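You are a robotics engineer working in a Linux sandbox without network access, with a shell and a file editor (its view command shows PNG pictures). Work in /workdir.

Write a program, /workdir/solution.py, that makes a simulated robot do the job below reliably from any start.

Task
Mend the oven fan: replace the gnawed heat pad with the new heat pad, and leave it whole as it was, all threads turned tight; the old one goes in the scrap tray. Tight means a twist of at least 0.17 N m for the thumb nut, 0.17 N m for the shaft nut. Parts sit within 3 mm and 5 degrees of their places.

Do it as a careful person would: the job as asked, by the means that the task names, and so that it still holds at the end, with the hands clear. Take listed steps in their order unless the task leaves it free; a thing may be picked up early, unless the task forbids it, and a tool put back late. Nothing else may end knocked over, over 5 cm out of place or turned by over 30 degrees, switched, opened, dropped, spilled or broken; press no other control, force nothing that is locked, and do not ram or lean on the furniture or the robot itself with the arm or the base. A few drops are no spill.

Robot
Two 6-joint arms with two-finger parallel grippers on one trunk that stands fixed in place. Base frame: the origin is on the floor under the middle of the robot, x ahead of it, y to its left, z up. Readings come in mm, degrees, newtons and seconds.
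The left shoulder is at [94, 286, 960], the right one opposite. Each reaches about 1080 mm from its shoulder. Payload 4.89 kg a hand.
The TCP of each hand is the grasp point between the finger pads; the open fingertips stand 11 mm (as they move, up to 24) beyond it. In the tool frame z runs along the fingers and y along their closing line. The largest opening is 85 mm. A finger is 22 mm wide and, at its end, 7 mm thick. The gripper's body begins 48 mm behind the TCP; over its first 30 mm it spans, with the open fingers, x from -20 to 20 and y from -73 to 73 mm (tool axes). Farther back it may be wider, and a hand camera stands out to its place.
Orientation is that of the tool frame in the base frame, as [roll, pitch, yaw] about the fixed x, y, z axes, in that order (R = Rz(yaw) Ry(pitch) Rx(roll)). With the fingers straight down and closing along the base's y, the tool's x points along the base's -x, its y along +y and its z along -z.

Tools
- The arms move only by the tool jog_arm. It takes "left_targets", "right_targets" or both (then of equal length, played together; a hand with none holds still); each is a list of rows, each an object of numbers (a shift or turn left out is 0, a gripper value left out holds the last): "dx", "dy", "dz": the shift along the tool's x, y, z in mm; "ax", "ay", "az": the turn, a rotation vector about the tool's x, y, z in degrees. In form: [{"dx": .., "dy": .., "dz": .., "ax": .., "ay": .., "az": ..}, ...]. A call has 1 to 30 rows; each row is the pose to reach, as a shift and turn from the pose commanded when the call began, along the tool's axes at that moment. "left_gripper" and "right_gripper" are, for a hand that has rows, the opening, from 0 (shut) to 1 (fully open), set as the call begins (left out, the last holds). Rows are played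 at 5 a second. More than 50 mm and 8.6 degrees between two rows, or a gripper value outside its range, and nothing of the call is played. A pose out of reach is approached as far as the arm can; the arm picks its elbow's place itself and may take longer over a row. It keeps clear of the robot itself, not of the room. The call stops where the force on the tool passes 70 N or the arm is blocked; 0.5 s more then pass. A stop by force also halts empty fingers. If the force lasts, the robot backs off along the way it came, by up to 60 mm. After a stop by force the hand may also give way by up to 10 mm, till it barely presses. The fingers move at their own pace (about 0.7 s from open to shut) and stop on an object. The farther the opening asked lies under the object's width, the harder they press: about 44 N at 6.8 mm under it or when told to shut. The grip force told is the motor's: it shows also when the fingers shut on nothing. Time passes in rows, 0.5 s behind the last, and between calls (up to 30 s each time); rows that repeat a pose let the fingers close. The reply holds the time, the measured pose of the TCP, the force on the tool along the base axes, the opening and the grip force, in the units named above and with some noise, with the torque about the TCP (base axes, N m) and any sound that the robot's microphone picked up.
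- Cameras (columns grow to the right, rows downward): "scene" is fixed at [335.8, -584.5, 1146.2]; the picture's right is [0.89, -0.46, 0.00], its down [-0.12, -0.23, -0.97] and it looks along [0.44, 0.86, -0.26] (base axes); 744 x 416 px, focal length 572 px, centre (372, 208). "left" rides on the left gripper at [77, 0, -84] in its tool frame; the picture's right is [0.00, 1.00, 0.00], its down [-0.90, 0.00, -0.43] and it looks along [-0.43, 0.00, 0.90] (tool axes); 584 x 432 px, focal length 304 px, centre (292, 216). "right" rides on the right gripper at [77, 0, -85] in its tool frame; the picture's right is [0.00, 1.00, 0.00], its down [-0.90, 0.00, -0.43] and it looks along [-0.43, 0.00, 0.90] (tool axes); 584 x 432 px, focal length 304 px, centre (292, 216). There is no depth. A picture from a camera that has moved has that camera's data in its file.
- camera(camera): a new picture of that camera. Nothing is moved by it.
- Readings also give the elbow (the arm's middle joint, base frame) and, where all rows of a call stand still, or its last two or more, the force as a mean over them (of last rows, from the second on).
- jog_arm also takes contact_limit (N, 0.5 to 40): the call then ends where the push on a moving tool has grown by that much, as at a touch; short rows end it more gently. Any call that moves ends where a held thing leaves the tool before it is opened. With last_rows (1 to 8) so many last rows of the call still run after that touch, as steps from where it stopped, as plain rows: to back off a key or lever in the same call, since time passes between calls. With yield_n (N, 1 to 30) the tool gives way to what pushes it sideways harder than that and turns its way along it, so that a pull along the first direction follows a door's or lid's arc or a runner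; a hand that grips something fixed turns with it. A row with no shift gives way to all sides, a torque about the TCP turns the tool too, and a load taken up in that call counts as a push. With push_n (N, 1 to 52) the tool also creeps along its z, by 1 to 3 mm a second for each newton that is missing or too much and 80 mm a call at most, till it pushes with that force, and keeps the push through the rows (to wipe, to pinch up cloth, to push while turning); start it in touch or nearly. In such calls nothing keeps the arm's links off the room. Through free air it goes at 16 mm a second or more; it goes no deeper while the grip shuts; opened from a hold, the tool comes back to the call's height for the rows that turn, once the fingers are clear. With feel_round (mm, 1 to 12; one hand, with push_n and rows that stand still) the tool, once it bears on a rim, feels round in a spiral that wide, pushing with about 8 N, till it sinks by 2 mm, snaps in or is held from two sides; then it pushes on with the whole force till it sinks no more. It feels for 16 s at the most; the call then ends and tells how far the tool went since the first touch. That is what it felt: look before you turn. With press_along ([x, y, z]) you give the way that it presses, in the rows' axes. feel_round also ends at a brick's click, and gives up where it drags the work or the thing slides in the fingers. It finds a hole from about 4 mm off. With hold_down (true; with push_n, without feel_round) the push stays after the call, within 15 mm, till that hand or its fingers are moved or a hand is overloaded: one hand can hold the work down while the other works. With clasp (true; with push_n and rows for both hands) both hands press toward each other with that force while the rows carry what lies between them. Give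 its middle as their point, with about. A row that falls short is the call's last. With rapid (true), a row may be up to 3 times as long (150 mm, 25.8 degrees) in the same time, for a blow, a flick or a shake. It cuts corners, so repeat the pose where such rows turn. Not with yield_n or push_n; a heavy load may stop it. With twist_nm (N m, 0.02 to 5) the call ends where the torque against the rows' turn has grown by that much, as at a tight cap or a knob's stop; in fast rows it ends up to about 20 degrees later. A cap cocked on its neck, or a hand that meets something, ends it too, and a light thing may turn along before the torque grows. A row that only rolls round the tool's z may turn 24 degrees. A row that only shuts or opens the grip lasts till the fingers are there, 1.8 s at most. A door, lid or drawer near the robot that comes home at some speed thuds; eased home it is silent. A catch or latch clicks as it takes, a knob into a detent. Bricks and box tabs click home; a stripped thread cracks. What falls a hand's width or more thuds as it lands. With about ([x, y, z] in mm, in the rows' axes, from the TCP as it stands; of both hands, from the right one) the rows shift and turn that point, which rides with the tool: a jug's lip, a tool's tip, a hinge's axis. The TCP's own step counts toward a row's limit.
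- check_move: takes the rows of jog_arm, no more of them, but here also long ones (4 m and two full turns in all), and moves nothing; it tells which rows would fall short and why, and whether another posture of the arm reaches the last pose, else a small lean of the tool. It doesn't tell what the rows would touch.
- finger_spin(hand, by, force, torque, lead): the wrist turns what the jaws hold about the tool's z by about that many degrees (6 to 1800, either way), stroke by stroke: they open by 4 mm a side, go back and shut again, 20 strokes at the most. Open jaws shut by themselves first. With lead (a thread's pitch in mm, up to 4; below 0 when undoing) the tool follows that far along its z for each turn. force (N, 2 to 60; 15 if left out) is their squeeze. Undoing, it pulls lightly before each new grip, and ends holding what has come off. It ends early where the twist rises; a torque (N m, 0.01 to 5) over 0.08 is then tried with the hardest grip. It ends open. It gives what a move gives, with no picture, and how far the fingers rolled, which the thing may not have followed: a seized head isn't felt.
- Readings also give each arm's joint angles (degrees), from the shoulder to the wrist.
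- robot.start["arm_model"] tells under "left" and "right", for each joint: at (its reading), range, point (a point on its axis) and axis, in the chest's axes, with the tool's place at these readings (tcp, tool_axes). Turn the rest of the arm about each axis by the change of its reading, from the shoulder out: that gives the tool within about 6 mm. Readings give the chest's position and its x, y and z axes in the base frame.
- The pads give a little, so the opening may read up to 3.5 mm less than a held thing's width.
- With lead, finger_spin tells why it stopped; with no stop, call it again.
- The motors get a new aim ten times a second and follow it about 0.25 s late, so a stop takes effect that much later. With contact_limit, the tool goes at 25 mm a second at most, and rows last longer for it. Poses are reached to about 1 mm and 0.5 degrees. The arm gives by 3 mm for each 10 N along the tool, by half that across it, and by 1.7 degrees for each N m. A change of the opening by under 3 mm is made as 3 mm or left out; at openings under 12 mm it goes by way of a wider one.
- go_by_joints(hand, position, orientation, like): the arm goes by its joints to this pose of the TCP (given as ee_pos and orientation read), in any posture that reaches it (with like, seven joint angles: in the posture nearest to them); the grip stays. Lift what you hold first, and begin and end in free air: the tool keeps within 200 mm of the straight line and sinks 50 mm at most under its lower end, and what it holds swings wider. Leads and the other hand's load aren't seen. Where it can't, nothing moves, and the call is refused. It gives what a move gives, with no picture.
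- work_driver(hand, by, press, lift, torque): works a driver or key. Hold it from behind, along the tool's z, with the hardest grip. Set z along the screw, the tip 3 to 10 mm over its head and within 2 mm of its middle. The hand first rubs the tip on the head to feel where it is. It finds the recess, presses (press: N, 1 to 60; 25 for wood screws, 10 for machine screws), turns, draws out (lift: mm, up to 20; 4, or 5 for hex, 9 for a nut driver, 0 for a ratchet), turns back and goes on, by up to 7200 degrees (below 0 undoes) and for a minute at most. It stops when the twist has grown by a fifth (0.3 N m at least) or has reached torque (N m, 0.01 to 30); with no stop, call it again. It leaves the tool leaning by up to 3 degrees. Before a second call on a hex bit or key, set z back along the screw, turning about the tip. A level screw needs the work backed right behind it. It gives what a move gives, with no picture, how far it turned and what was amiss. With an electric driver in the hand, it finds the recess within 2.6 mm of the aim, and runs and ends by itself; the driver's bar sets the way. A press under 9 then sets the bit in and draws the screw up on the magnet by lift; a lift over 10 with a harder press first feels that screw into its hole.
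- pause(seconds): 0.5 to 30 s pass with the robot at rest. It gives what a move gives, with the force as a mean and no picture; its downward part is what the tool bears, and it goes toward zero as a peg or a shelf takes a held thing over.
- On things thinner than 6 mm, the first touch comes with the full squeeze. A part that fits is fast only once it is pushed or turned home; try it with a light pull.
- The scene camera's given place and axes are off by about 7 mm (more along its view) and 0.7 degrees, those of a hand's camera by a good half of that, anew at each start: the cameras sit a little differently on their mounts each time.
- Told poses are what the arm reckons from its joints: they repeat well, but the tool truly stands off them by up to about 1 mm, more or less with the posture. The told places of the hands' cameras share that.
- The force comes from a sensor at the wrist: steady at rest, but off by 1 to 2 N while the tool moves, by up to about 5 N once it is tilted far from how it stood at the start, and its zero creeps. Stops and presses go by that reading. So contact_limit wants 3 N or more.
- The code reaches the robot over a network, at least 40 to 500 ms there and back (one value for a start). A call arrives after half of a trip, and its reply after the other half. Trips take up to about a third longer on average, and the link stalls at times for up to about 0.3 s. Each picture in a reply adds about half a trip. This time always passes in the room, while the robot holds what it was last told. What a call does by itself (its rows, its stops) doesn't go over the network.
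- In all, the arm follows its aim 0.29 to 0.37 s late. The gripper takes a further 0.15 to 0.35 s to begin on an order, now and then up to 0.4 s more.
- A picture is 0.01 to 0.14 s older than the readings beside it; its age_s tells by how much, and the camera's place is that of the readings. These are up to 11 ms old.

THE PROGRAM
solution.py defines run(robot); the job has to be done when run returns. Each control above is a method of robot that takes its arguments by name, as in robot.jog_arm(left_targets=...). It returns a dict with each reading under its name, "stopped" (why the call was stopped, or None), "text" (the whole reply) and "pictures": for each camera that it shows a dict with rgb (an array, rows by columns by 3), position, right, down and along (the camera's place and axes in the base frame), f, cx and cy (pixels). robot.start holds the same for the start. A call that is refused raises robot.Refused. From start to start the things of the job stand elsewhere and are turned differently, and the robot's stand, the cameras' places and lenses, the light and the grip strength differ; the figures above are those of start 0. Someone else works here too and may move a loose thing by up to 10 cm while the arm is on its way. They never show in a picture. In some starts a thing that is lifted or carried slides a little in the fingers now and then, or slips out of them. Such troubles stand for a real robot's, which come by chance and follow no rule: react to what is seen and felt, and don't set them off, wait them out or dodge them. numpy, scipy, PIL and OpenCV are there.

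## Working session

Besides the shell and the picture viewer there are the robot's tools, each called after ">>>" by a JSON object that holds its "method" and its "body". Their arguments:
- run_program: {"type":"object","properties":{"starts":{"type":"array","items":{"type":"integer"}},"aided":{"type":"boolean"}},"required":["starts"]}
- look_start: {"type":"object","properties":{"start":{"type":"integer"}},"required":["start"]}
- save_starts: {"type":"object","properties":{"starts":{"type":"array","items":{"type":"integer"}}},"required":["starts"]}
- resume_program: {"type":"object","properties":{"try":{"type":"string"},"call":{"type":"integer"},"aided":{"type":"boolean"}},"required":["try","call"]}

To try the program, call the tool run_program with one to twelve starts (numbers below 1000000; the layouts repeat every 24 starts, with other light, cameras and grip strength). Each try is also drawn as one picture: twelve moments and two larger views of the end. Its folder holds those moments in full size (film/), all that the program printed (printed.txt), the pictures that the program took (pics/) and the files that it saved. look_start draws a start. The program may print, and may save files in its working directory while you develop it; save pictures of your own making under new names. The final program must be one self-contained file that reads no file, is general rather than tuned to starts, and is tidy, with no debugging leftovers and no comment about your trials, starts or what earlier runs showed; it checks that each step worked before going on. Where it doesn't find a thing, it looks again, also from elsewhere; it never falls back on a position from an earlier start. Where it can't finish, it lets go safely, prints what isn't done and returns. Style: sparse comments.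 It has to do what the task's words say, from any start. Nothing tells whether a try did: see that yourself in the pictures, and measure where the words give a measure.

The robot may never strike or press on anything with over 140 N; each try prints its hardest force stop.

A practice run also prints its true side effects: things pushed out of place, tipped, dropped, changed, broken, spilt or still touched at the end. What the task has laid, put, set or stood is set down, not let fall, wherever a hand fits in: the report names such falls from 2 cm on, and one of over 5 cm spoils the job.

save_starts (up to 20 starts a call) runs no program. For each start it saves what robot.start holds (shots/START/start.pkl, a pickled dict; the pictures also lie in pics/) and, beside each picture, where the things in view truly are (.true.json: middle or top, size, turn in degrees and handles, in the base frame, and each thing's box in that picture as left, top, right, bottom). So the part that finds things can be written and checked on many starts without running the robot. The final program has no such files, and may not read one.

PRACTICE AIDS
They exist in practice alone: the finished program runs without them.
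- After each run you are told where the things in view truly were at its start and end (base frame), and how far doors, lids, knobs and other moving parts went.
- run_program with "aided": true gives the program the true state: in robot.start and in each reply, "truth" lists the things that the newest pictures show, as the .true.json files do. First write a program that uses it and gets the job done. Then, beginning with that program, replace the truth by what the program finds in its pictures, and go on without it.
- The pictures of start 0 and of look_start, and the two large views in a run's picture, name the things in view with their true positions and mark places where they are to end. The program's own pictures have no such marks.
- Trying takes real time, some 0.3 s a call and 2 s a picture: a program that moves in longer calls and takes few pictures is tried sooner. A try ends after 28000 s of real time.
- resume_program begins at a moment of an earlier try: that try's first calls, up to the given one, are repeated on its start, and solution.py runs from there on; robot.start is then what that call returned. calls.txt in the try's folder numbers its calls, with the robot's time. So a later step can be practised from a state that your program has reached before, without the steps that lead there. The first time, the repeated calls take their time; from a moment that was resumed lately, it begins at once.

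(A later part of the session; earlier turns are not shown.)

```bash
cd /workdir && sed -n 1,330p src/e_job.py
```

```text
# The job

TIGHT, TIGHT_ENOUGH = 0.28, 0.22


class Job:
    def __init__(self, robot):
        self.arms = [Arm(robot, 'left'), Arm(robot, 'right')]
        self.scene = Scene()
        self.held = None        # the part in the hand,
        self.grasp = None       # and how it is held

    # Moving about

    def near_fan(self, ahead, aside, height, swing=0.0, lean=0.0):
        """A tool pose, given along and across the arm's bearing to the fan."""
        facing = frame(*self.scene.fan[:3, 3], self.arm.bearing(self.scene.fan))
        return self.arm.within_reach(facing @ pointing_down(ahead, aside, height, swing, lean))

    def clear_height(self, tool, width):
        """The height from which on the hand at this place is clear of everything."""
        balls, bench = self.arm.balls(tool, width), self.scene.bench
        if self.held:
            load = apply(self.load_at(tool), self.held.shape.samples[::3, :3])
            balls = np.vstack([balls, np.c_[load, np.zeros(len(load))]])
        for height in bench + np.arange(230, 49, -10):
            lifted = balls + (0, 0, height - tool[2, 3], 0)
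            if self.scene.gap(lifted) < 11 or underside(lifted) < bench + 25:
                break
        return height + 10

    def wall_gap(self, tool):
        """How far the forearm is from where a wall may stand: outside the box round the bench and the robot."""
        free = np.vstack([self.scene.outline] + [arm.base[:2] for arm in self.arms])
        offsets = (free - self.arm.wrist(tool)[0][:2]) @ self.scene.fan[:2, :2]
        return 20 + min(*offsets.max(0), *-offsets.min(0))

    def cleared(self, tool):
        """The pose moved, if need be, to where the hand is clear and the forearm keeps off a side wall."""
        inward = (self.scene.fan - tool)[:3, 3] * (1, 1, 0)
        tool = shifted(tool, inward * np.clip(80 - self.wall_gap(tool), 0, 120) / max(norm(inward), 120))
        return self.arm.within_reach(raised(tool, max(0, self.clear_height(tool, FULL_OPENING) - tool[2, 3])))

    def route(self, goal, width):
        """Poses up, across and down to the goal. A load is turned at the end that is away from the fan."""
        arm = self.arm
        stops = [arm.aim, goal]
        if self.held and abs(arm.swing(goal) - arm.swing(arm.aim)) > 30:
            near, far = sorted(stops, key=lambda pose: apart(pose, self.scene.fan))
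            stops.insert(1, arm.within_reach(shifted(near, (far - near)[:3, 3])))
        corners = [arm.aim]
        for start, end in zip(stops, stops[1:]):
            poses = [start] + arm.path(start, end, 10)
            heights = np.array([max(self.clear_height(pose, width), pose[2, 3]) for pose in poses])
            corners += [arm.within_reach(raised(poses[i], heights[i] - poses[i][2, 3])) for i in ridge(heights)]
        if self.held:
            corners.insert(1, corners[1])
        return [pose for start, end in zip(corners, corners[1:] + [goal])
                for pose in arm.path(start, end, 28 if self.held else 40)]

    def travel(self, goal, width=None):
        arm = self.arm
        route = [arm.aim] + self.route(goal, max(arm.width, width or 0))
        arrived = arm.follow(route[1:], width)
        self.check_grip()
        if not arrived:
            reason, reached = arm.stopped, np.argmin([norm(step_between(arm.tool, pose)) for pose in route])
            arm.follow(route[:reached + 1][::-1][:6])
            raise Blocked(f'the arm was stopped on its way ({reason})')

    def strain(self, tool, grasp, but=None):
        """How ill the hand fits in at this pose, and on its way there."""
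        arm, scene = self.arm, self.scene
        swing = arm.swing(tool)
        if abs(swing) > MAX_SWING or arm.stretch(tool) > MAX_STRETCH:
            return np.inf
        shut, wide = (arm.balls(tool, width) for width in (grasp.width, grasp.opening))
        swept = np.vstack([wide - np.r_[by * tool[:3, 2], 0] for by in (0, 20, 45, 75)])
        gap = min(scene.gap(swept, but), scene.gap_to_things(shut, but) + 3)
        sunk = scene.bench + 1.2 - min(underside(shut), underside(wide))
        walled = np.interp(self.wall_gap(tool), (45, 70, 150), (100, 20, 0))
        folded = -tool[:3, 2] @ arm.wrist(tool)[1] - 0.65
        turn = abs(swing - arm.swing(arm.aim)) if self.held else 0
        return (8 * max(0, sunk) + 3 * max(0, 6 - gap) + max(0, 25 - gap) / 4
                + walled + 250 * max(0, folded) + abs(swing) / 60 + turn / 40)

    # Seeing

    def look(self):
        view = self.arm.look()
        if self.held:
            view.cover(self.held.shape, self.load_at(view.tool))
        self.scene.chart(view)
        return view

    def look_from(self, tools):
        views = []
        for tool in tools:
            with suppress(Blocked):
                self.travel(tool, None if self.held else FULL_OPENING)
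            views.append(self.look())
        return views

    def ring(self, centre, height, swings):
        """Views of a place from several sides."""
        facing = frame(*centre[:2, 3], self.scene.bench, self.arm.bearing(centre))
        return self.look_from(self.cleared(facing @ frame(yaw=swing) @ pointing_down(-60, 0, height))
                              for swing in swings)

    def search(self, part):
        """Look for the part where it was last, then round the fan, and make sure of it from close by."""
        scene = self.scene
        places = [self.near_fan(ahead, aside, 0) for ahead, aside in ((0, 0), (-50, -190), (-50, 190), (-50, -330))]
        for place in places if part.pose is None else [part.pose] + places:
            if on_plan(scene.inland, place[None, :3, 3]) > 0:
                views = self.ring(place, 230, (-120, 0, 120))
                if scene.identify(views, part, place):
                    views = self.ring(part.pose, max(130, part.pose[2, 3] - scene.bench + 100), (135, 45, -45, -135))
                    if scene.identify(views, part, part.pose):
                        return
        raise Unfinished(f'the {part.name} is not to be seen')

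    def find_fan(self):
        for lean, yaw, rise in ((22, 0, 0), (22, 30, 0), (22, -30, 0), (8, 0, 40), (32, 15, 40), (32, -15, 40)):
            for arm in self.arms:
                arm.move(pointing_down(*raised(arm.home, rise)[:3, 3], yaw, lean), FULL_OPENING, 40)
                rotor, support = spot_rotor(arm.look())
                if support > 0.6 and self.confirm_fan(rotor):
                    return
        raise Unfinished('the fan is not to be seen')

    def confirm_fan(self, rotor):
        scene = self.scene
        self.arm, idle = sorted(self.arms, key=lambda arm: arm.stretch(pointing_down(*rotor[:3, 3])))
        idle.move(pointing_down(450, idle.side * 340, 1180), step=40)
        scene.fan = raised(rotor, -scene.impeller.level)
        self.arm.move(self.near_fan(-100, 0, 270, 0, 10), FULL_OPENING, 40)
        view = self.arm.look()
        rotor, support = spot_rotor(view)
        if support > 0.55:
            scene.fan = raised(rotor, -scene.impeller.level)
            self.calibrate([view], rotor)
        return support > 0.55

    def calibrate(self, views, rotor):
        """Find the fan's place and the camera's true mount together, from views all round the impeller."""
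        arm, scene = self.arm, self.scene
        for place in ((-30, 0, 200, 0, 25), (-50, 30, 205, -60), (-20, 0, 210, -115), (-30, 0, 200, -70, 20),
                      (-5, 0, 200, 0), (-30, 0, 200, 70, 20), (-20, 0, 210, 115), (-110, 0, 280, 60)):
            if not arm.move(self.near_fan(*place), step=40):
                raise Unfinished(f'the arm was stopped over the fan ({arm.stopped})')
            views.append(arm.look())
        for reach in (14, 3):
            rotor, support, arm.mount = fit(views, ROTOR, rotor, LEVEL, reach, calibrate=True)
        if support < 0.5:
            raise Unfinished('the fan could not be measured')
        for view in views:
            view.cover(ROTOR, rotor)
        clamp = raised(rotor, scene.plate.level - scene.impeller.level)
        clamp = fit(views, CLAMP, best_turn(views, CLAMP, clamp, 180), (0, 0, 0, 0, 0, 10))[0]
        fan = raised(clamp, -scene.plate.level)
        scene.set_fan(min(fan, fan @ frame(yaw=180), key=lambda pose: pose[0, 1]), rotor)
        for view in views:
            view.set_mount(arm.mount)
            scene.chart(view)

    def measure_studs(self):
        """With the impeller off, the line of the thumb nuts and the side of the coil show."""
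        scene = self.scene
        views = self.look_from(self.near_fan(0, 0, 185, swing) for swing in (-80, 0, 80))
        clamp, support, _ = fit(views, CLAMP, scene.seat(scene.plate), FLAT)
        if support < 0.4 or apart(clamp, scene.fan) > 4:
            raise Unfinished('the thumb nuts could not be measured')

        def bench_at_coil(fan):
            points = apply(fan, 0.8 * COIL.rim + COIL.middle + (0, 9, 0))[None]
            return sum(read(view.coloured('bench'), view.project(points)).sum() for view in views)

        fan = frame(*(scene.fan + clamp)[:2, 3] / 2, scene.bench, yaw_of(clamp))
        scene.set_fan(min(fan, fan @ frame(yaw=180), key=bench_at_coil), scene.seat(scene.impeller))

    def seat_error(self, part):
        """How far off its seat the part is seen to be, as (aside, up, turned)."""
        views, seat = [self.look()], self.scene.seat(part)
        if part.is_nut:
            start = best_of(views, part.shape, [raised(seat, by) for by in range(-2, 15)])
            pose, support, _ = fit(views, part.shape, start, (0, 0.5, 5, 0, 0, 0), 3)
        else:
            pose, support, _ = fit(views, part.shape, seat, (5, 5, 5, 5, 5, 5))
        if support < 0.35 or colour_share(views, part, pose) < 0.5:
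            return np.inf, np.inf, np.inf
        error = step_between(seat, pose)
        return norm(error[:2]), abs(error[2]), norm(error[3:])

    def is_seated(self, part):
        """Judged from where the hand is and, in case of doubt, from all round."""
        limits, seat = (2.8, 2.4, 3.5), self.scene.seat(part)
        if np.less(self.seat_error(part), limits).all():
            return True
        self.search(part)
        turn = 0 if part.is_nut else np.hypot(tilt_of(part.pose), wrap(yaw_of(part.pose) - yaw_of(seat), 180))
        return np.less((apart(part.pose, seat), abs(part.pose - seat)[2, 3], turn), limits).all()

    # Holding

    def load_at(self, tool):
        return tool @ inverse(self.grasp.tool)

    def tool_for(self, pose, headroom=30):
        return self.arm.within_reach(pose @ self.grasp.tool, headroom, inverse(self.grasp.tool)[2, 3])

    def strain_at(self, pose):
        tool = self.tool_for(pose)
        return self.strain(tool, self.grasp) + 2 * tilt_of(self.load_at(tool))

    def holds_squarely(self):
        return lean_of(self.grasp.tool) < (12 if self.held.is_nut else 18)

    def take(self, part, pose, width):
        self.held, self.grasp = part, Grasp(inverse(pose) @ self.arm.tool, width, width + (8 if part.is_nut else 14))
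        part.pose, part.fitted = None, False

    def release(self):
        part, self.held = self.held, None
        pose = self.load_at(self.arm.tool)
        part.pose = frame(*pose[:3, 3], yaw_of(pose))
        self.arm.grip(self.grasp.opening)

    def check_grip(self):
        part = self.held
        if part and (self.arm.width < self.grasp.width - 6 or 'left the tool' in self.arm.stopped):
            self.release()
            raise Slipped(f'the {part.name} slipped out of the fingers')

    def check_hold(self):
        """See whether the part has slid in the fingers, and where it is now."""
        self.check_grip()
        view, shape = self.arm.look(), self.held.shape
        believed = self.load_at(view.tool)
        if self.held.is_nut:
            slid, slack, least = [raised(believed, -z) for z in range(-4, 11)], (0, 0, 3, 0, 0, 0), 3.5
        else:
            pivot = view.tool @ frame(z=fingertip(view.width) - 8)
            slid = [pivot @ frame(x, 0, z, pitch=pitch) @ inverse(pivot) @ believed
                    for x, z, pitch in product((0, -3, 3, -6, 6), (0, -3, 3, 6), (0, -5, 5, -10, 10))]
            slack, least = (8, 8, 8, 8, 8, 8), 1.5
        fits = [fit([view], shape, start, slack, 4)[:2] for start in (believed, best_of([view], shape, slid, 2.5))]
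        pose, support = max(fits, key=lambda result: result[1])
        points = shape.edges(apply(inverse(pose), view.camera[:3, 3]))[0]
        moved = norm(view.project(apply(pose, points)) - view.project(apply(believed, points)), axis=1).mean()
        if support > 0.3 and moved > least:
            self.grasp.tool = inverse(pose) @ view.tool
        return moved > least

    # Picking up

    def choose_grasp(self, part, bound_for, failed):
        arm = self.arm

        def reaching(grasp):
            """The tool's pose, leaned as far as is needed here and where the part is bound for."""
            tool, about = grasp.tool, fingertip(grasp.width) - 6
            if bound_for is not None and lean_of(tool) < 20:
                tool = inverse(bound_for) @ arm.within_reach(bound_for @ tool, 30, about)
            return arm.within_reach(part.pose @ tool, 20, about)

        def trouble(grasp):
            if bound_for is not None and lean_of(grasp.tool) < 20:
                if abs(arm.swing(bound_for @ grasp.tool)) > MAX_SWING - 10:
                    return np.inf
            tool = reaching(grasp)
            lean = norm(step_between(part.pose @ grasp.tool, tool)[3:])
            return self.strain(tool, grasp, part) + lean + 20 * likeness(tool, failed)

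        leans = [lean_of(part.pose @ grasp.tool) for _, grasp in part.grasps]
        grasp = cheapest([(cost + lean / 6, grasp) for (cost, grasp), lean in zip(part.grasps, leans)
                          if lean < MAX_LEAN], trouble, 160)
        if grasp is None:
            raise Unfinished(f'the {part.name} lies where the hand does not fit')
        return Grasp(inverse(part.pose) @ reaching(grasp), grasp.width, grasp.opening)

    def approach(self, part, grasp):
        """Bring the open fingers round the part, looking on the way. Returns whether all was as expected."""
        for distance, tolerance in ((75, 25), (24, 5), (0, 5)):
            expected = part.pose
            goal = self.arm.within_reach(backed(expected @ grasp.tool, distance))
            if distance == 75:
                self.travel(goal, grasp.opening)
            elif self.arm.feel_to(goal, 4, 12 * (distance == 0), -goal[:3, 2]) > 2.5:
                return False
            if not self.scene.may_be_there(self.look(), part):
                return False
            if abs(step_between(expected, part.pose)).max() > tolerance:
                return False
        return True

    def grab(self, part, grasp):
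        """Shut the fingers and draw the part out. Returns whether it came along."""
        arm, start = self.arm, self.arm.aim
        arm.grip(grasp.width - 12)
        if abs(arm.width - grasp.width) > 4:
            return False
        on_pin = self.scene.is_on_pin(part)
        pose = fit([arm.look()], part.shape, part.pose, part.slack, 8)[0]
        self.take(part, pose, grasp.width)
        if on_pin:
            free = arm.rise(max(5, self.scene.bench + part.guide + 3 - pose[2, 3]), 5, contact_limit=15)
        else:
            free = arm.back_off(20, 5, contact_limit=15)
        self.check_grip()
        if not free:
            arm.feel_to(start, 15, 3)
            self.release()
        return free

    def pick(self, part, bound_for):
        arm, failed = self.arm, []
        for _ in range(8):
            pose, grasp = part.pose, self.choose_grasp(part, bound_for, failed)
            try:
                if self.approach(part, grasp) and self.grab(part, grasp):
                    return
            except Blocked:
                failed.append(pose @ grasp.tool)
                continue
            arm.grip(grasp.opening)
            arm.back_off(max(0, 75 + (arm.aim - pose @ grasp.tool)[:3, 3] @ arm.aim[:3, 2]))
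```

```bash
cd /workdir && sed -n 330,630p src/e_job.py; cat src/y_inject.py src/z_dev.py
```

```text
            arm.back_off(max(0, 75 + (arm.aim - pose @ grasp.tool)[:3, 3] @ arm.aim[:3, 2]))
            if not self.scene.locate(self.look(), part) or abs(step_between(pose, part.pose)).max() < 3:
                failed.append(pose @ grasp.tool)
                self.search(part)
        raise Unfinished(f'the {part.name} could not be picked up')

    def fetch(self, part, bound_for=None):
        if part.is_nut and self.scene.is_on_pin(part) and tilt_of(part.pose) < 15:
            self.unscrew(part)
        else:
            self.pick(part, bound_for)

    # Setting down

    def choose_spot(self, part, failed):
        """A bare place for the held part, near its seat and away from the bench's edges."""
        arm, scene, grasp = self.arm, self.scene, self.grasp
        stood = attitude(part.shape, grasp.tool, grasp.width)
        stood = np.eye(4) if stood is None else stood
        room = depth_in(tidied(scene.bare, 5, 3) & ~scene.taken(8))
        grid = np.mgrid[-390:391:15, -390:391:15].reshape(2, -1).T
        places = at_height(grid + scene.seat(part)[:2, 3], scene.bench)
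        costs = (norm(grid, axis=1) + 5 * np.maximum(0, 120 - scene.leeway(places))
                 + (3 if part.is_nut else 1) * np.maximum(0, 120 - on_plan(scene.inland, places)))
        options = []
        for yaw in yaw_of(self.load_at(arm.tool)) + np.arange(0, 360, 30):
            spare = np.min([on_plan(room, places + frame(yaw=yaw)[:3, 0] * x) - radius for x, radius in part.room], 0)
            total = costs / 12 + np.maximum(0, 15 - spare) / 3 + 2 * np.maximum(0, -spare)
            options += [(total[i], (places[i], yaw)) for i in np.flatnonzero(spare > -10)]

        def trouble(spot):
            tool = frame(*spot[0], spot[1]) @ stood @ grasp.tool
            if arm.stretch(raised(tool, 70)) > MAX_STRETCH:
                return np.inf
            return self.strain(tool, grasp) + 60 * likeness(tool, failed)

        spot = cheapest(options, trouble, 160)
        if spot is None:
            raise Unfinished(f'there is no room to put the {part.name} down')
        return frame(*spot[0], spot[1]) @ stood

    def set_down(self, pose):
        """Returns whether the held part came to rest at the pose's height; if so it is let go and looked at."""
        arm, part = self.arm, self.held
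        self.travel(self.tool_for(raised(pose, 38), 0))
        self.check_hold()
        tool = self.tool_for(pose)
        tool = raised(tool, part.shape.lowest(pose) - part.shape.lowest(self.load_at(tool)))
        arm.move(raised(tool, 22), step=15)
        short = arm.feel_to(raised(tool, -6), 4, 14) - 6
        self.check_grip()
        if short > 7:
            arm.rise(30)
            return False
        self.release()
        part.pose[2, 3] = pose[2, 3]
        arm.back_off(60)
        if tilt_of(pose) > 8 or not self.scene.locate(self.look(), part):
            self.search(part)
        return True

    def park(self, part):
        failed = []
        for _ in range(5):
            spot = self.choose_spot(part, failed)
            with suppress(Blocked):
                if self.set_down(spot):
                    return
                self.ring(self.arm.tool, 230, (-60, 60))
            failed.append(spot @ self.grasp.tool)
        raise Unfinished(f'the {part.name} could not be put down')

    def lay_in_tray(self, part):
        """Returns whether the held part was set down in the tray."""
        scene, tray = self.scene, self.scene.tray

        def trouble(place):
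            return self.strain_at(tray.pose @ place)

        places = [(np.hypot(x, y) / 10, frame(x, y, 4, yaw)) for x, y, yaw in product((0, -8, 8), (0, -8, 8), (0, 180))]
        place = cheapest(places, trouble, np.inf)
        if place is None:
            return False
        # From right above, the part would hide the tray.
        beside = min((tray.pose @ place @ frame(0, y, 100) for y in (-90, 90)), key=partial(apart, self.arm.aim))
        self.travel(self.cleared(beside @ self.grasp.tool))
        if not scene.locate(self.look(), tray):
            return False
        place = cheapest(places, trouble, np.inf)
        return place is not None and self.set_down(tray.pose @ place)

    def slip_over(self, part):
        """Lower the held part over its pins and let it go there. Returns whether it went down."""
        arm = self.arm
        rest = raised(self.scene.seat(part), THREAD * part.is_nut)
        turns = range(0, 360, 15) if part.is_nut else (0, 180) if part is self.scene.new_pad else (0,)
        rest = cheapest([(0, rest @ frame(yaw=yaw)) for yaw in turns],
                        lambda pose: self.strain_at(raised(pose, 10)), np.inf)
        if rest is None:
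            return False
        lift = self.scene.bench + part.guide + 11 - rest[2, 3]
        for attempt in range(3):
            self.travel(raised(self.tool_for(rest, lift), lift))
            if self.check_hold():
                arm.move(raised(self.tool_for(rest, lift), lift))
            tool = self.tool_for(rest, lift)
            short = arm.feel_to(raised(tool, -4), 5, 18 if part.is_nut else 12) - 4
            self.check_grip()
            if short > 3 and (part.is_nut or attempt):
                arm.jog([np.zeros(6)] * 2, push_n=8, feel_round=4 + attempt, press_along=list(-UP @ arm.aim[:3, :3]))
                self.check_grip()
            if arm.tool[2, 3] < tool[2, 3] + 3:
                self.release()
                return True
            arm.rise(tool[2, 3] + lift - arm.tool[2, 3], 8)
        return False

    # Threads

    def stroke_ends(self, nut):
        """The swings between which a nut is turned; at both, open fingers clear the plate's flanges."""
        swings = np.arange(-164, 165, 2)
        if nut.offset:
            across = self.arm.bearing(self.scene.seat(nut)) + swings - yaw_of(self.scene.fan)
            swings = swings[abs(wrap(across, 180)) > 50]
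        return [swings[abs(swings - end).argmin()] for end in (-150, 150)]

    def turning_pose(self, nut, rise, swing):
        """A hand that has to lean holds the nut higher, to clear the plate and the shaft."""
        seat = frame(*nut.felt) @ self.scene.seat(nut)
        tool = pointing_down(*seat[:3, 3], self.arm.bearing(seat) + swing)
        tool = self.arm.within_reach(raised(tool, nut.grip + fingertip(nut.width)), 20, fingertip(nut.width) - 6)
        return raised(tool, max(rise, 0.45 * lean_of(tool)) + lean_of(tool) / 4)

    def grip_nut(self, nut):
        self.arm.grip(nut.width - 12)
        if abs(self.arm.width - nut.width) > 4:
            self.arm.grip(nut.width + 15)
            raise Slipped(f'the {nut.name} is not between the fingers')

    def loosen_grip(self, nut):
        self.arm.grip(nut.width + 8)

    def turn_nut(self, nut, *stroke, **options):
        """One stroke. The pin pulls the hand toward its true place, which is noted."""
        self.arm.roll(*stroke, **options)
        nut.felt = np.clip(nut.felt + 0.6 * (self.arm.tool - self.arm.aim)[:2, 3], -3, 3)

    def lifts_freely(self):
        arm, start, low = self.arm, self.arm.aim, self.arm.tool[2, 3]
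        arm.follow([raised(start, 3)] * 3)
        if arm.tool[2, 3] > low + 0.7 and arm.rise(6, 2, contact_limit=10):
            return True
        arm.move(start)
        return False

    def unscrew(self, nut):
        arm, (start, end) = self.arm, self.stroke_ends(nut)
        advance, rise = PITCH * (end - start) / 360, np.clip((nut.pose - self.scene.seat(nut))[2, 3], 0, THREAD)
        tool = self.turning_pose(nut, rise, start)
        self.travel(backed(tool, 26), nut.width + 10)
        if arm.feel_to(tool, 5, 8, -tool[:3, 2]) > 2.5:
            raise Unfinished(f'the fingers do not get round the {nut.name}')
        for _ in range(round(2 * THREAD / advance)):
            self.grip_nut(nut)
            self.turn_nut(nut, end - start, min(advance, THREAD - rise))
            rise = min(rise + advance, THREAD)
            if rise > THREAD - 1.5 and self.lifts_freely():
                pose = frame(*backed(arm.tool, -nut.grip - fingertip(nut.width))[:3, 3], yaw_of(arm.tool))
                self.take(nut, fit([arm.look()], nut.shape, pose, (0.05, 0.5, 5, 0, 0, 0))[0], nut.width)
                return
            self.loosen_grip(nut)
            arm.hop_to(self.turning_pose(nut, rise, start))
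        raise Unfinished(f'the {nut.name} does not come off')

    def tighten(self, nut):
        """Turn on in small steps while reading the twist. Returns whether it became tight."""
        arm, idle = self.arm, self.arm.moment
        self.grip_nut(nut)
        total = most = 0.0
        while total < 130 and most < TIGHT:
            angle = np.clip((TIGHT - arm.moment + idle) / 0.03, 3, 8)
            arm.jog([(0, 0, 0, 0, 0, angle)] * 3)
            total, most = total + angle, max(most, arm.moment - idle)
        self.loosen_grip(nut)
        return most >= TIGHT_ENOUGH

    def screw_down(self, nut):
        """Turn the nut, which lies on its thread, till it is tight."""
        arm, (end, start) = self.arm, self.stroke_ends(nut)
        advance, rise, resisted, nut.felt = PITCH * (start - end) / 360, THREAD, False, (0, 0)
        arm.move(self.turning_pose(nut, rise, arm.swing(arm.aim)), step=5)
        for _ in range(round(4 * THREAD / advance)):
            arm.hop_to(self.turning_pose(nut, rise, start))
            if not resisted:
                self.grip_nut(nut)
                arm.jog([(0, 0, 1, 0, 0, 0)])
                self.turn_nut(nut, end - start, -min(advance, rise), 23 if rise > 1.5 else 11, twist_nm=0.1)
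                resisted, rise = arm.stopped, max(rise - advance, 0)
                self.loosen_grip(nut)
            elif self.tighten(nut):
                return
            else:
                resisted = False
        raise Unfinished(f'the {nut.name} does not get tight')

    # Steps

    def survey(self):
        self.find_fan()
        views = self.look_from(self.near_fan(*place) for place in ((-110, 140, 260), (-110, 0, 260), (-130, -180, 260)))
        for part in (self.scene.tray, self.scene.new_pad):
            if not self.scene.identify(views, part, self.scene.fan):
                self.search(part)
        self.scene.chart(views[-1])

    def remove(self, part):
        if not self.scene.stands_on_bench(part):
            self.fetch(part)
            self.park(part)
        return self.scene.stands_on_bench(part)

    def scrap(self, part):
        scene = self.scene
        self.fetch(part)
        if not (self.holds_squarely() and self.lay_in_tray(part)):
            self.park(part)
        if not scene.locate(self.look(), scene.tray):
            self.search(scene.tray)
        return tilt_of(part.pose) < 5 and scene.is_in_tray(apply(part.pose, part.shape.corners))

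    def refit(self, part):
        seat = self.scene.seat(part)
        self.fetch(part, None if part is self.scene.new_pad else seat)
        if not (self.holds_squarely() and self.slip_over(part)):
            return False
        if part.is_nut:
            self.screw_down(part)
        self.arm.back_off(35 if part.is_nut else 45, 15)
        if self.is_seated(part):
            part.pose, part.fitted = seat, True
        return part.fitted

    def persist(self, step, part):
        """Try a step till it has worked. In between, the part is put down or looked for."""
        for _ in range(10):
            try:
                with suppress(Blocked):
                    if step(part):
                        return
                if self.held:
                    self.park(part)
            except Slipped:
                self.search(part)
        raise Unfinished(f'all tries with the {part.name} failed')

    def steps(self):
        scene = self.scene
        stack = [scene.plate, *scene.thumb_nuts, scene.impeller, scene.shaft_nut]
        steps = [('find the fan, the new pad and the tray', self.survey)]
        for part in stack[::-1]:
            steps.append((f'take off the {part.name}', partial(self.persist, self.remove, part)))
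            if part is scene.impeller:
                steps.append(('measure the studs', self.measure_studs))
        steps.append(('put the gnawed pad in the tray', partial(self.persist, self.scrap, scene.old_pad)))
        for part in [scene.new_pad] + stack:
            steps.append((f'fit the {part.name}', partial(self.persist, self.refit, part)))
        return steps

    def withdraw(self):
        if self.held:
            self.park(self.held)
        if self.scene.inland is not None:
            self.arm.grip(self.arm.width + 8)
            self.arm.back_off(40)
            self.travel(self.near_fan(-200, 0, 280), FULL_OPENING)


def run(robot):
    job = Job(robot)
    steps = job.steps()
    try:
        while steps:
            steps[0][1]()
            steps.pop(0)
    except (Unfinished, Slipped, robot.Refused) as reason:
        print(f'Stopped: {reason}. Not done: {"; ".join(name for name, _ in steps)}.')
    try:
        job.withdraw()
    except (Unfinished, Slipped, robot.Refused) as reason:
        print(f'The hand could not be cleared: {reason}.')
    if not steps:
        print('The heat pad is replaced and the fan is whole again.')

# ---- injected drops (development only) ----
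_travel = Job.travel
_DROPS = {}
def _travel2(self, goal, width=None):
    arm = self.arm
    if 'rng' not in _DROPS: _DROPS['rng'] = np.random.default_rng(int(abs(self.arms[0].home[:3, 3] @ (1000, 100, 10) + self.arms[1].home[:3, 3] @ (7, 70, 700))) + SEED)
    rng = _DROPS['rng']
    if self.held:
        route = self.route(goal, arm.width)
        key = self.held, _S.get('phase')
        if len(route) > 7 and key not in _DROPS and rng.random() < CHANCE.get(self.held.name, 0.35):
            _DROPS[key] = True
            k = rng.integers(1, len(route) - 4)
            arm.follow(route[:k])
            w = self.grasp.width
            _log('INJECT', self.held.name, _fmt(self.load_at(arm.tool)))
            arm.follow([route[k - 1]] + route[k:k + 3], w + 12)
            arm.grip(w - 12)
            self.check_grip()
    return _travel(self, goal, width)
Job.travel = _travel2
_persist = Job.persist
def _persist2(self, step, part):
    _S['phase'] = step.__name__ + str(self.scene.old_pad.fitted)
    return _persist(self, step, part)
Job.persist = _persist2
SEED, CHANCE = 0, {'impeller': 0.2}


# ---- development wrapper ----
import pickle, traceback, time
_LOG = open('log.txt', 'w')
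_SHOTS = []
_S = dict(t=0, truth=[], n=0, depth=0)
np.set_printoptions(suppress=True, precision=2, linewidth=220)
def _log(*a):
    print(f"{_S['t']:7.1f} #{_S['n']:<4d}" + '  ' * _S['depth'], *a, file=_LOG, flush=True)
def _fmt(x):
    if isinstance(x, Part): return x.name + (f'{x.offset:+.0f}' if x.offset else '')
    if isinstance(x, np.ndarray) and x.shape == (4, 4): return f"<{x[0,3]:.1f} {x[1,3]:.1f} {x[2,3]:.1f} y{yaw_of(x):.1f} t{tilt_of(x):.1f}>"
    if isinstance(x, (float, np.floating)): return f'{x:.2f}'
    if isinstance(x, (tuple, list)): return '(' + ' '.join(_fmt(y) for y in x[:8]) + ')'
    if isinstance(x, Grasp): return f'{_fmt(x.tool)} w{x.width:.0f}/{x.opening:.0f}'
    if isinstance(x, View): return f'view{getattr(x, "no", "")}'
    return str(x)
_NAMES = {'new pad': 'new heat pad', 'gnawed pad': 'gnawed heat pad', 'impeller': 'fan impeller'}
def _true(part):
    return ' '.join(f"T{t['centre']} y{t['yaw']} t{t.get('tilt')} z{t.get('foot_top_z')}" for t in _S['truth'] or [] if t['name'] == _NAMES.get(part.name, part.name) and 'centre' in t)
def _wrap(cls, name, pre=False, post=None):
    f = getattr(cls, name)
    def g(self, *a, **k):
        if pre: _log(name, *map(_fmt, a))
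        _S['depth'] += 1
        try: r = f(self, *a, **k)
        except Exception as e:
            _S['depth'] -= 1; _log(name, 'RAISED', repr(e)); raise
        _S['depth'] -= 1
        if post: _log(name, *map(_fmt, a), '->', _fmt(r), post(self, *a))
        return r
    setattr(cls, name, g)
for _n in 'remove refit pick park scrap lay_in_tray set_down slip_over unscrew screw_down tighten search survey measure_studs withdraw release'.split():
    _wrap(Job, _n, True)
_hold = lambda s: step_between(frame(pitch=180), inverse(s.grasp.tool))
_acc = Scene.accept
def _acc2(self, part, found, least):
    r = _acc(self, part, found, least)
    rs = sorted(found, key=lambda x: -x[0]); _S['rs'] = ' '.join([f'{x[0]:.2f}' for x in rs[:1]] + [f'alt {x[0]:.2f}/t{tilt_of(x[1]):.0f}' for x in rs if x[0] > 0.3 and abs(x[1] - rs[0][1])[:3, 2:].max() > 0.9 and (abs(x[1] - rs[0][1])[:3, 3].max() > 6 or abs(x[1] - rs[0][1])[:3, 2].max() > 0.5)][:1])
    return r
Scene.accept = _acc2
_wrap(Scene, 'locate', post=lambda s, v, p, *a: _fmt(p.pose) + ' ' + _S['rs'] + ' ' + _true(p))
_wrap(Scene, 'identify', post=lambda s, v, p, *a: _fmt(p.pose) + ' ' + _S['rs'] + ' ' + _true(p))
_wrap(Job, 'seat_error', post=lambda s, p: _true(p))
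_wrap(Job, 'check_hold', post=lambda s: f"{_hold(s)} {_fmt(s.load_at(s.arm.tool))} {_true(s.held)}")
_wrap(Job, 'take', post=lambda s, p, *a: f"{_hold(s)} w{s.arm.width} {_true(p)}")
_wrap(Job, 'choose_spot', post=lambda *a: '')
_wrap(Job, 'choose_grasp', post=lambda s, p, *a: '')
_wrap(Job, 'calibrate', post=lambda s, *a: f"fan {_fmt(s.scene.fan)} blades {s.scene.blades:.2f} mount {step_between(np.eye(4), s.arm.mount)}")
_wrap(Job, 'measure_studs', post=lambda s: f"fan {_fmt(s.scene.fan)} blades {s.scene.blades:.2f}")
_wrap(Job, 'lifts_freely', post=lambda s: '')
_wrap(Job, 'tighten', post=lambda s, n: f'felt {n.felt}')
_route = Job.route
def _route2(self, goal, width):
    r = _route(self, goal, width)
    if self.held: _log('carry', f'{max(self.held.shape.lowest(self.load_at(p)) for p in r) - self.scene.bench:.0f} high', len(r), 'rows, swing', round(self.arm.swing(r[0])), round(self.arm.swing(r[-1])))
    return r
Job.route = _route2
_CALLS = open('moves.txt', 'w')
class _Robot:
    def __init__(self, robot):
        self._r = robot; self.start = robot.start; self.Refused = robot.Refused
    def __getattr__(self, name):
        def call(**k):
            _S['n'] += 1
            r = getattr(self._r, name)(**k)
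            _S['t'] = r.get('t', _S['t'])
            if name == 'camera': _S['truth'] = r.get('truth'); _S['pic'] = r['pictures'][k['camera']]
            elif 't' in r:
                h = 'left' if 'left_targets' in k or k.get('hand') == 'left' else 'right'
                extra = ' | '.join(l[:200] for l in r['text'].split('\n') if l and not l.startswith(('t:', 'left_', 'right_', 'chest', 'left joints', 'right joints', 'stops so far', 'hardest press')))
                rows = k.get(h + '_targets', [])
                print(f"{_S['t']:7.1f} #{_S['n']} {name} n={len(rows)}", np.array(list(rows[-1].values())) if rows else '', {a: b for a, b in k.items() if 'targets' not in a},
                      *[r[h + '_' + x] for x in ('ee_pos', 'orientation', 'ft_force', 'moment', 'width')], extra, file=_CALLS, flush=True)
                if extra and not ('contact_limit' in k and 'changed by as much' in extra and '|' not in extra): _log('   >>', extra[:150], r[h + '_ee_pos'], r[h + '_ft_force'], r[h + '_moment'], r[h + '_width'])
            return r
        return call
_look = Arm.look
def _look2(self):
    v = _look(self); v.no = len(_SHOTS)
    pic = dict(_S['pic']); pic['rgb'] = cv2.imencode('.jpg', pic['rgb'], [cv2.IMWRITE_JPEG_QUALITY, 96, cv2.IMWRITE_JPEG_SAMPLING_FACTOR, cv2.IMWRITE_JPEG_SAMPLING_FACTOR_444])[1]
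    j = _S.get('job')
    _SHOTS.append(dict(tag=f"#{_S['n']}", pic=pic, p=self.tool[:3, 3], R=self.tool[:3, :3], w=self.width, truth=_S['truth'], mount=self.mount,
                       fan=j.scene.fan, held=j.held and j.scene.parts.index(j.held), hold=j.grasp and inverse(j.grasp.tool), poses=[p.pose for p in j.scene.parts]))
    return v
Arm.look = _look2
_init = Job.__init__
def _init2(self, robot):
    _init(self, robot); _S['job'] = self
Job.__init__ = _init2
_run = run
def run(robot):
    t0 = time.process_time()
    try: _run(_Robot(robot))
    except Exception as e:
        _log('CRASH', traceback.format_exc()); print('CRASH', repr(e)[:200])
    finally:
        _log('cpu', round(time.process_time() - t0))
        pickle.dump(_SHOTS, open('shots.pkl', 'wb'))
        if _S.get('job'): cv2.imwrite('free.png', _S['job'].scene.bare.astype('uint8') * 155 + _S['job'].scene.top.astype('uint8') * 100)
```

```bash
cd /workdir && cat src/c_vision.py; cat lg.sh sm.py ev.py sub.py
```

```text
# Vision

CELL = 2.5
PLAN_CORNER, PLAN_SIZE = np.array([350.0, -800.0]), (380, 640)


def to_cells(points):
    return (np.asarray(points)[..., :2] - PLAN_CORNER) / CELL


def read(image, pixels):
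    return cv2.remap(image, pixels.astype(np.float32), None, cv2.INTER_LINEAR)


def on_plan(plan, points):
    return read(plan, to_cells(points)[None])[0]


def depth_in(plan):
    return cv2.distanceTransform(plan.astype(np.uint8), cv2.DIST_L2, 5) * CELL


def tidied(plan, speck, hole):
    plan = cv2.morphologyEx(plan.astype(np.uint8), cv2.MORPH_OPEN, np.ones((speck, speck)))
    return cv2.morphologyEx(plan, cv2.MORPH_CLOSE, np.ones((hole, hole))) > 0


def fill(image, points, value, border):
    outline = cv2.convexHull(points.round().astype(np.int32))
    cv2.fillConvexPoly(image, outline, value)
    cv2.polylines(image, [outline], True, value, max(1, round(2 * border)))


def polygon(outline, margin=0.0):
    """A square kernel that holds the outline, grown by a margin."""
    half = int((np.hypot(*outline.T).max() + 14) / CELL)
    kernel = np.zeros((2 * half + 1, 2 * half + 1), np.uint8)
    cv2.fillConvexPoly(kernel, np.round(outline / CELL + half).astype(np.int32), 1)
    return (cv2.distanceTransform(1 - kernel, cv2.DIST_L2, 3) * CELL <= margin).astype(np.float32)


def mean_over(plan, kernel):
    return cv2.filter2D(plan, -1, kernel / kernel.sum(), borderType=cv2.BORDER_CONSTANT)


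def peaks(score, least, count=4):
    """The best places on a plan, as (cell, position)."""
    rows, columns = np.nonzero((score >= cv2.dilate(score, np.ones((13, 13)))) & (score > least))
    best = np.argsort(-score[rows, columns])[:count]
    return [((r, c), PLAN_CORNER + CELL * np.array([c, r])) for r, c in zip(rows[best], columns[best])]


class View:
    """A picture from a hand camera. The mount corrects the camera's told pose."""

    def __init__(self, picture, tool, width, mount):
        self.told = np.eye(4)
        self.told[:3] = np.array([picture[key] for key in ('right', 'down', 'along', 'position')]).T
        self.focal = picture['f']
        self.centre = np.array([picture['cx'], picture['cy']]) - 0.5
        self.tool, self.width = tool, width
        self.image = cv2.GaussianBlur(picture['rgb'].astype(np.float32), (0, 0), 0.7)
        self.screens, self.masks = [], {}
        self.set_mount(mount)

    def set_mount(self, mount):
        self.camera = self.told @ mount
        self.clear = self.beside(finger_hulls(self.width), self.tool)

    def beside(self, hulls, pose):
        mask = np.ones(self.image.shape[:2], np.float32)
        for hull in hulls:
            fill(mask, self.project(apply(pose, hull)), 0, 2)
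        return mask

    def cover(self, shape, pose):
        self.clear *= self.beside(shape.hulls, pose)

    def project(self, points):
        local = apply(inverse(self.camera), points)
        return local[..., :2] / np.maximum(local[..., 2:], 5.0) * self.focal + self.centre

    def shows(self, points):
        """Which points lie in the picture, behind neither the fingers nor a screen."""
        shown = read(self.clear, self.project(points)[None])[0] > 0.99
        for shape, pose in self.screens:
            local = inverse(pose)
            shown &= ~shape.hides(apply(local, points), apply(local, self.camera[:3, 3]))
        return shown

    @cached_property
    def faint(self):
        """The slope of an edge that counts half, given this picture's contrast and sharpness."""
        slopes = np.sqrt(np.square(np.gradient(self.image, axis=(0, 1))).sum(0).mean(2))
        return np.clip(0.16 * np.percentile(slopes, 99), 2.8, 5.5)

    @cached_property
    def tones(self):
        logs = np.log(cv2.GaussianBlur(self.image, (0, 0), 1.0) + 4)
        tones = np.dstack([logs[..., 1] - logs[..., 0], logs[..., 1] - logs[..., 2], logs.mean(2)])
        lit = tones[self.image[..., 1] > min(45, np.median(self.image[..., 1]))]
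        greenest = lit[lit[:, 0] > np.percentile(lit[:, 0], 92) - 0.04]
        return tones - np.median(greenest, 0)

    def coloured(self, colour, any_light=False):
        if (colour, any_light) not in self.masks:
            low, high = np.array(COLOURS[colour]) + any_light * np.array([(0, 0, -0.45), (0, 0.04, 0)])
            mask = ((self.tones > low) & (self.tones < high)).all(2).astype(np.float32)
            if any_light and colour in METALS:
                glare = (self.tones[..., 2] > 0.2) & (self.tones[..., 0] < -0.03) | (self.image[..., 1] > 240)
                mask = np.maximum(mask, glare * cv2.dilate(mask, np.ones((15, 15))))
            self.masks[colour, any_light] = mask
        return self.masks[colour, any_light]

    def cells_to_pixels(self, z):
        lens = np.array([[self.focal, 0, self.centre[0]], [0, self.focal, self.centre[1]], [0, 0, 1]])
        cells = np.array([[CELL, 0, PLAN_CORNER[0]], [0, CELL, PLAN_CORNER[1]], [0, 0, z], [0, 0, 1]])
        return lens @ inverse(self.camera)[:3] @ cells

    def plan(self, image, z):
        """An image laid out on the level plane at height z; zero where that isn't seen."""
        return cv2.warpPerspective(image * self.clear, self.cells_to_pixels(z), PLAN_SIZE,
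                                   flags=cv2.INTER_LINEAR | cv2.WARP_INVERSE_MAP)

    def spot(self, part, floor):
        """Likely poses of a part that stands alone at the height of the floor."""
        outline, low, high = part.shape.prisms[0]
        own = self.coloured(part.colour)
        ground = np.maximum(self.coloured('bench'), self.coloured('red'))
        inside, around = (self.plan(image, floor + (low + 2 * high) / 3) for image in (2 * own - 1, ground - 2 * own))
        yaws = np.arange(0, 180, 6) if part.is_slab else [0]
        scores = []
        for yaw in yaws:
            lying = outline @ frame(yaw=yaw)[:2, :2].T
            scores.append(2 * mean_over(inside, polygon(lying))
                          + mean_over(around, polygon(lying, 13) - polygon(lying, 5)))
        scores = np.array(scores)
        return [frame(*at, floor, yaws[scores[:, row, column].argmax()])
                for (row, column), at in peaks(scores.max(0), 1.1)]

    def evidence(self, part, inland, floor):
        """How much each pixel speaks for the part. Its colour counts less on known things and off the bench."""
        unscreened = np.prod([self.beside(shape.hulls, pose) for shape, pose in self.screens], axis=0)
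        on_bench = cv2.warpPerspective(np.float32(inland > -20), self.cells_to_pixels(floor), self.clear.shape[::-1])
        bench = self.coloured('bench')
        own = cv2.morphologyEx(self.coloured(part.colour, True) * (1 - bench), cv2.MORPH_CLOSE, np.ones((5, 5)))
        score = own * (0.5 + unscreened * (0.85 * on_bench - 0.35)) - (1 - own) * (0.5 * unscreened + bench)
        return cv2.GaussianBlur(score * self.clear, (0, 0), 1.2)

    def match_colour(self, part, pose):
        """Per visible point in the part: whether the picture has the part's colour there."""
        points = apply(pose, np.vstack([part.shape.rim * scale for scale in (0.85, 0.65, 0.45)]) + part.shape.middle)
        return read(self.coloured(part.colour, True), self.project(points)[None])[0][self.shows(points)]

    def match_edges(self, shape, pose, blur):
        """Per visible edge point: its offset to a picture edge, a weight, and the offset's derivatives."""
        points, tangents = shape.edges(apply(inverse(pose), self.camera[:3, 3]))
        pixels = self.project(apply(pose, points))
        along = self.project(apply(pose, points + tangents)) - pixels
        points = apply(pose, points)
        keep = self.shows(points) & (norm(along, axis=1) > 0.1) & (abs(pixels - self.centre) < self.centre - 4).all(1)
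        if not keep.any():
            return np.zeros(0), np.zeros(0), np.zeros((0, 12))
        points, pixels, along = points[keep], pixels[keep], along[keep]
        along /= norm(along, axis=1)[:, None]
        across = np.c_[-along[:, 1], along[:, 0]]
        reach = np.ceil(2.5 * blur + 2)
        steps = np.arange(-reach, reach + 0.1, 0.5)
        lines = pixels[:, None] + steps[None, :, None] * across[:, None]
        profile = sum(read(self.image, lines + k * along[:, None]) for k in (-1, 0, 1)) / 3
        slope = np.sqrt(((profile[:, 2:] - profile[:, :-2]) ** 2).mean(2))
        slope *= read(self.clear, lines[:, 1:-1]) > 0.99
        before, here, after = slope[:, :-2], slope[:, 1:-1], slope[:, 2:]
        offsets = steps[2:-2] + 0.25 * (before - after) / np.minimum(before - 2 * here + after, -1e-6)
        strength = np.where((here >= before) & (here > after), here ** 2 / (here ** 2 + self.faint ** 2), 0)
        weights = strength * np.exp(-0.5 * (offsets / blur) ** 2)
        best = np.arange(len(points)), weights.argmax(1)
        local = apply(inverse(self.camera), points)
        push = np.c_[across, -(across * local[:, :2]).sum(1) / local[:, 2]] * self.focal / local[:, 2:]
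        level = frame(*pose[:3, 3], yaw_of(pose))
        own = push @ self.camera[:3, :3].T @ level[:3, :3]
        rates = np.c_[own, np.radians(np.cross(apply(inverse(level), points), own)),
                      -push, -np.radians(np.cross(local, push))]
        return np.clip(offsets[best], -reach, reach), weights[best], rates


def fit(views, shape, pose, slack=FLAT, reach=6.0, calibrate=False):
    """Move the shape onto the pictures' edges, as far as the slack allows.

    Returns its pose, the share of its edges that were found, and the cameras' mount.
    """
    slack = np.r_[slack, np.array([3, 3, 3, 0.4, 0.4, 0.4]) * calibrate]
    free = slack > 0
    mount = inverse(views[0].told) @ views[0].camera
    moved = np.r_[np.zeros(6), step_between(np.eye(4), mount)]
    for blur in np.r_[np.geomspace(reach, 0.8, 9), 0.8, 0.8]:
        matches = [view.match_edges(shape, pose, blur) for view in views]
        offsets, weights, rates = (np.concatenate(column) for column in zip(*matches))
        rates, stiffness = rates[:, free], (blur / slack[free]) ** 2
        step = np.zeros(12)
        step[free] = np.linalg.solve(rates.T * weights @ rates + np.diag(stiffness),
                                     rates.T @ (weights * offsets) - stiffness * moved[free])
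        moved += step
        level = frame(*pose[:3, 3], yaw_of(pose))
        pose = level @ twist(step[:6]) @ inverse(level) @ pose
        if calibrate:
            mount = mount @ twist(step[6:])
            for view in views:
                view.set_mount(mount)
    return pose, weights.sum() / max(len(weights), 40), mount


def colour_share(views, part, pose):
    matches = np.concatenate([view.match_colour(part, pose) for view in views])
    return matches.sum() / max(len(matches), 20)


def best_of(views, shape, poses, blur=2.0):
    def support(pose):
        weights = np.concatenate([view.match_edges(shape, pose, blur)[1] for view in views])
        return weights.sum() / max(len(weights), 40)
    return max(poses, key=support)


def best_turn(views, shape, pose, period):
    return best_of(views, shape, [pose @ frame(yaw=yaw) for yaw in np.arange(-period / 2, period / 2, 3)])


def spot_rotor(view):
    """The pose of the impeller under its black nut, at whatever height, and how well it fits."""
    light, black = view.coloured('light'), view.coloured('black')
    disc, nut = polygon(circle(60)), polygon(circle(9))
    guesses = []
    for z in range(700, 1001, 20):
        nuts = view.plan(black, z + 30)
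        score = mean_over(view.plan(light, z), disc) * mean_over(nuts, nut) * (1 - mean_over(nuts, disc))
        score *= 0.25 + mean_over(view.plan(1 - light, z), polygon(circle(66), 12) - polygon(circle(66)))
        guesses += [(score[cell], frame(*at, z)) for cell, at in peaks(score, 0.08, 2)]
    found = []
    for _, pose in sorted(guesses, key=lambda guess: -guess[0])[:10]:
        pose = fit([view], ROTOR, pose, (30, 30, 30, 0, 0, 0), 8)[0]
        found.append(fit([view], ROTOR, best_turn([view], ROTOR, pose, 45), LEVEL, 4)[:2])
    return max(found, key=lambda result: result[1], default=(None, 0))


def hunt(views, part, centre, inland, floor):
    """Poses near the centre, in any attitude, that cover much of the part's colour in all views."""
    images, random = [view.evidence(part, inland, floor) for view in views], np.random.default_rng(0)
    body = np.vstack([0.93 * part.shape.rim, 0.55 * part.shape.rim[::2]])
    faces = 1 / np.ptp(body, axis=0)

    def rating(middles, turns):
        points = middles[:, None] + body @ turns.transpose(0, 2, 1)
        score = -np.maximum(0, floor - points[..., 2].min(1)) / 10
        score -= np.maximum(0, 20 - read(inland, to_cells(points)).mean(1)) / 40
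        for view, image in zip(views, images):
            rays = middles - view.camera[:3, 3]
            area = abs(rays[:, None] @ turns)[:, 0] @ faces / norm(rays, axis=1) / norm(faces)
            score += area * read(image, view.project(points)).mean(1) / len(views)
        return score

    places = np.mgrid[-200:201:5, -200:201:5].reshape(2, -1).T + centre[:2, 3]
    grid = at_height(places, floor)[:, None] + np.outer(np.arange(5, 150, 5), UP)
    votes = np.mean([read(image, view.project(grid)) for view, image in zip(views, images)], axis=0)
    odds = np.maximum(votes * (read(inland, to_cells(grid)) > 5), 0.01).ravel().astype(float) ** 5
    middles = random.choice(grid.reshape(-1, 3), 800, p=odds / odds.sum())
    turns = Rotation.from_quat(random.normal(size=(800, 4))).as_matrix()
    scores = rating(middles, turns)
    for spread in np.geomspace(25, 1.5, 140):
        steps = random.normal(0, spread, (len(scores), 6)) * (random.random((len(scores), 6)) < 0.5)
        moves = middles + 0.5 * steps[:, :3], Rotation.from_rotvec(steps[:, 3:], degrees=True).as_matrix() @ turns
        tried = rating(*moves)
        better = tried > scores
        middles[better], turns[better], scores[better] = moves[0][better], moves[1][better], tried[better]
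        keep = np.argsort(-scores)[:int(0.99 * len(scores))]
        middles, turns, scores = middles[keep], turns[keep], scores[keep]
    poses = [np.vstack([np.c_[turn, middle - turn @ part.shape.middle], [0, 0, 0, 1]])
             for middle, turn in zip(middles, turns)]
    return distinct(poses, part.shape, 7, 2 if part.is_nut else 6)


def distinct(poses, shape, margin, most=99):
    """The first poses whose outlines lie that far apart."""
    kept = []
    for pose in poses:
        outline = apply(pose, shape.rim + shape.middle)
        if all(norm(outline[:, None] - other, axis=2).min(1).mean() > margin for _, other in kept):
            kept.append((pose, outline))
    return [pose for pose, _ in kept[:most]]


def hollowness(views, pose):
    """How much darker than its surround the middle of a nut's underside looks."""
    contrasts = [0.0]
    for view in views:
        eye = apply(inverse(pose), view.camera[:3, 3])
        rings = [apply(pose, at_height(circle(radius), 0.5)) for radius in (1.5, 7.5)]
        if eye[2] < -0.25 * norm(eye) and view.shows(np.vstack(rings)).all():
            middle, surround = (np.median(read(view.image, view.project(ring)[None])) for ring in rings)
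            contrasts.append(1 - (middle + 1) / (surround + 1))
    return max(contrasts)
#!/bin/bash
# lg.sh RUN : condensed log
grep -vE "lifts_freely|release$|set_down <|  park |torque grew|unscrew [a-z +-52]*$|screw_down [a-z +-52]*$|tighten [a-z +-52]*$| pick [a-z +-52]* (None|<.*>)$|slip_over [a-z +-52]*$" /workdir/runs/$1/log.txt | sed -E 's/ z\[[0-9., ]*\]//g; s/\.0([], >])/\1/g; s/  +/ /g' | cut -c1-${2:-170}
from dv import *
# sm.py run cols scale idx... : saved views with the believed poses drawn in
sh=load(sys.argv[1]); cols=int(sys.argv[2]); sc=float(sys.argv[3]); idx=[]
for a in sys.argv[4:]:
    idx+=list(range(len(sh)))[slice(*[int(x) if x else None for x in a.split(':')])] if ':' in a else [int(a)]
SH=[SHAFT_NUT,IMPELLER,THUMB_NUT,THUMB_NUT,PLATE,PAD,PAD,TRAY]; ims=[]
for i in idx or range(len(sh)):
    s=sh[i]; v=mkview(s); it=[]
    if os.environ.get('O') and s.get('held') is not None: it=[(SH[s['held']],v.tool@s['hold'])]
    ims.append(draw(v,it,sc,mask=False,text=f"{i} {s['tag']}"))
sheet(ims,cols)
import re,sys,glob
import numpy as np
# events in logs: slides, moves, slips, stops, tighten peaks
for d in sorted(sum([glob.glob(f'runs/{p}*') for p in sys.argv[1:]],[]),key=lambda s:(s.split('_')[0],int(s.split('start')[-1]))):
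    out=[];last=None;prev={}
    for l in open(d+'/log.txt'):
        n=l.split()[1]
        m=re.search(r'take (.+?) <.*?None \[(.*?)\]',l)
        if m: name=m[1]; last=np.array(m[2].split(),float)
        m=re.search(r'check_hold -> (\w+) \[(.*?)\]',l)
        if m and last is not None:
            h=np.array(m[2].split(),float); dd=h-last; last=h
            if np.abs(dd[:3]).max()>1.8 or np.abs(dd[3:5]).max()>2.5: out.append(f'{n} slide {name} {np.round(dd,1)} '+' '.join(re.findall(r' t\d+',l)))
        m=re.search(r'locate view\d+ (.+?) -> (\w+) <(\S+) (\S+)',l)
        if m:
            p=np.array([m[3],m[4]],float)
            if m[2]=='False': out.append(f'{n} unseen {m[1]}')
            elif m[1] in prev and np.hypot(*(p-prev[m[1]]))>5: out.append(f'{n} moved {m[1]} {np.hypot(*(p-prev[m[1]])):.0f}')
            if m[2]=='True': prev[m[1]]=p
        m=re.search(r'take (.+?) <',l)
        if m: prev.pop(m[1],None)
        if 'RAISED' in l and ('remove' in l or 'refit' in l or 'Slipped' in l) or ('>>' in l and 'torque grew' not in l): out.append(n+' '+' '.join(l.split()[2:])[:110])
        if 'seat_error' in l and ('None' in l or max(abs(float(x)) for x in re.search(r'-> \((.*?)\)',l)[1].split())>1.8): out.append(n+' '+' '.join(l.split()[2:9]))
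    pk=[];cur=None
    for l in open(d+'/moves.txt'):
        m=re.search(r'n=3 \[ ?0\. +0\. +0\. +0\. +0\. +[0-9.]+ *\] \{\} .*?\] .*?\] .*?\] \[\S+ \S+ (\S+)\]',l)
        if m: cur=(cur or [])+[float(m[1])]
        elif cur: pk.append(f'{max(cur):.2f}/{len(cur)}'); cur=None
    print(d[5:],'peaks',*pk); 
    for o in out[:14]: print('    ',o)
def sub(p,*pairs):
    p='/workdir/src/'+p; s=open(p).read()
    for a,b in pairs:
        assert s.count(a)==1,(p,a,s.count(a))
        s=s.replace(a,b)
    open(p,'w').write(s)
```

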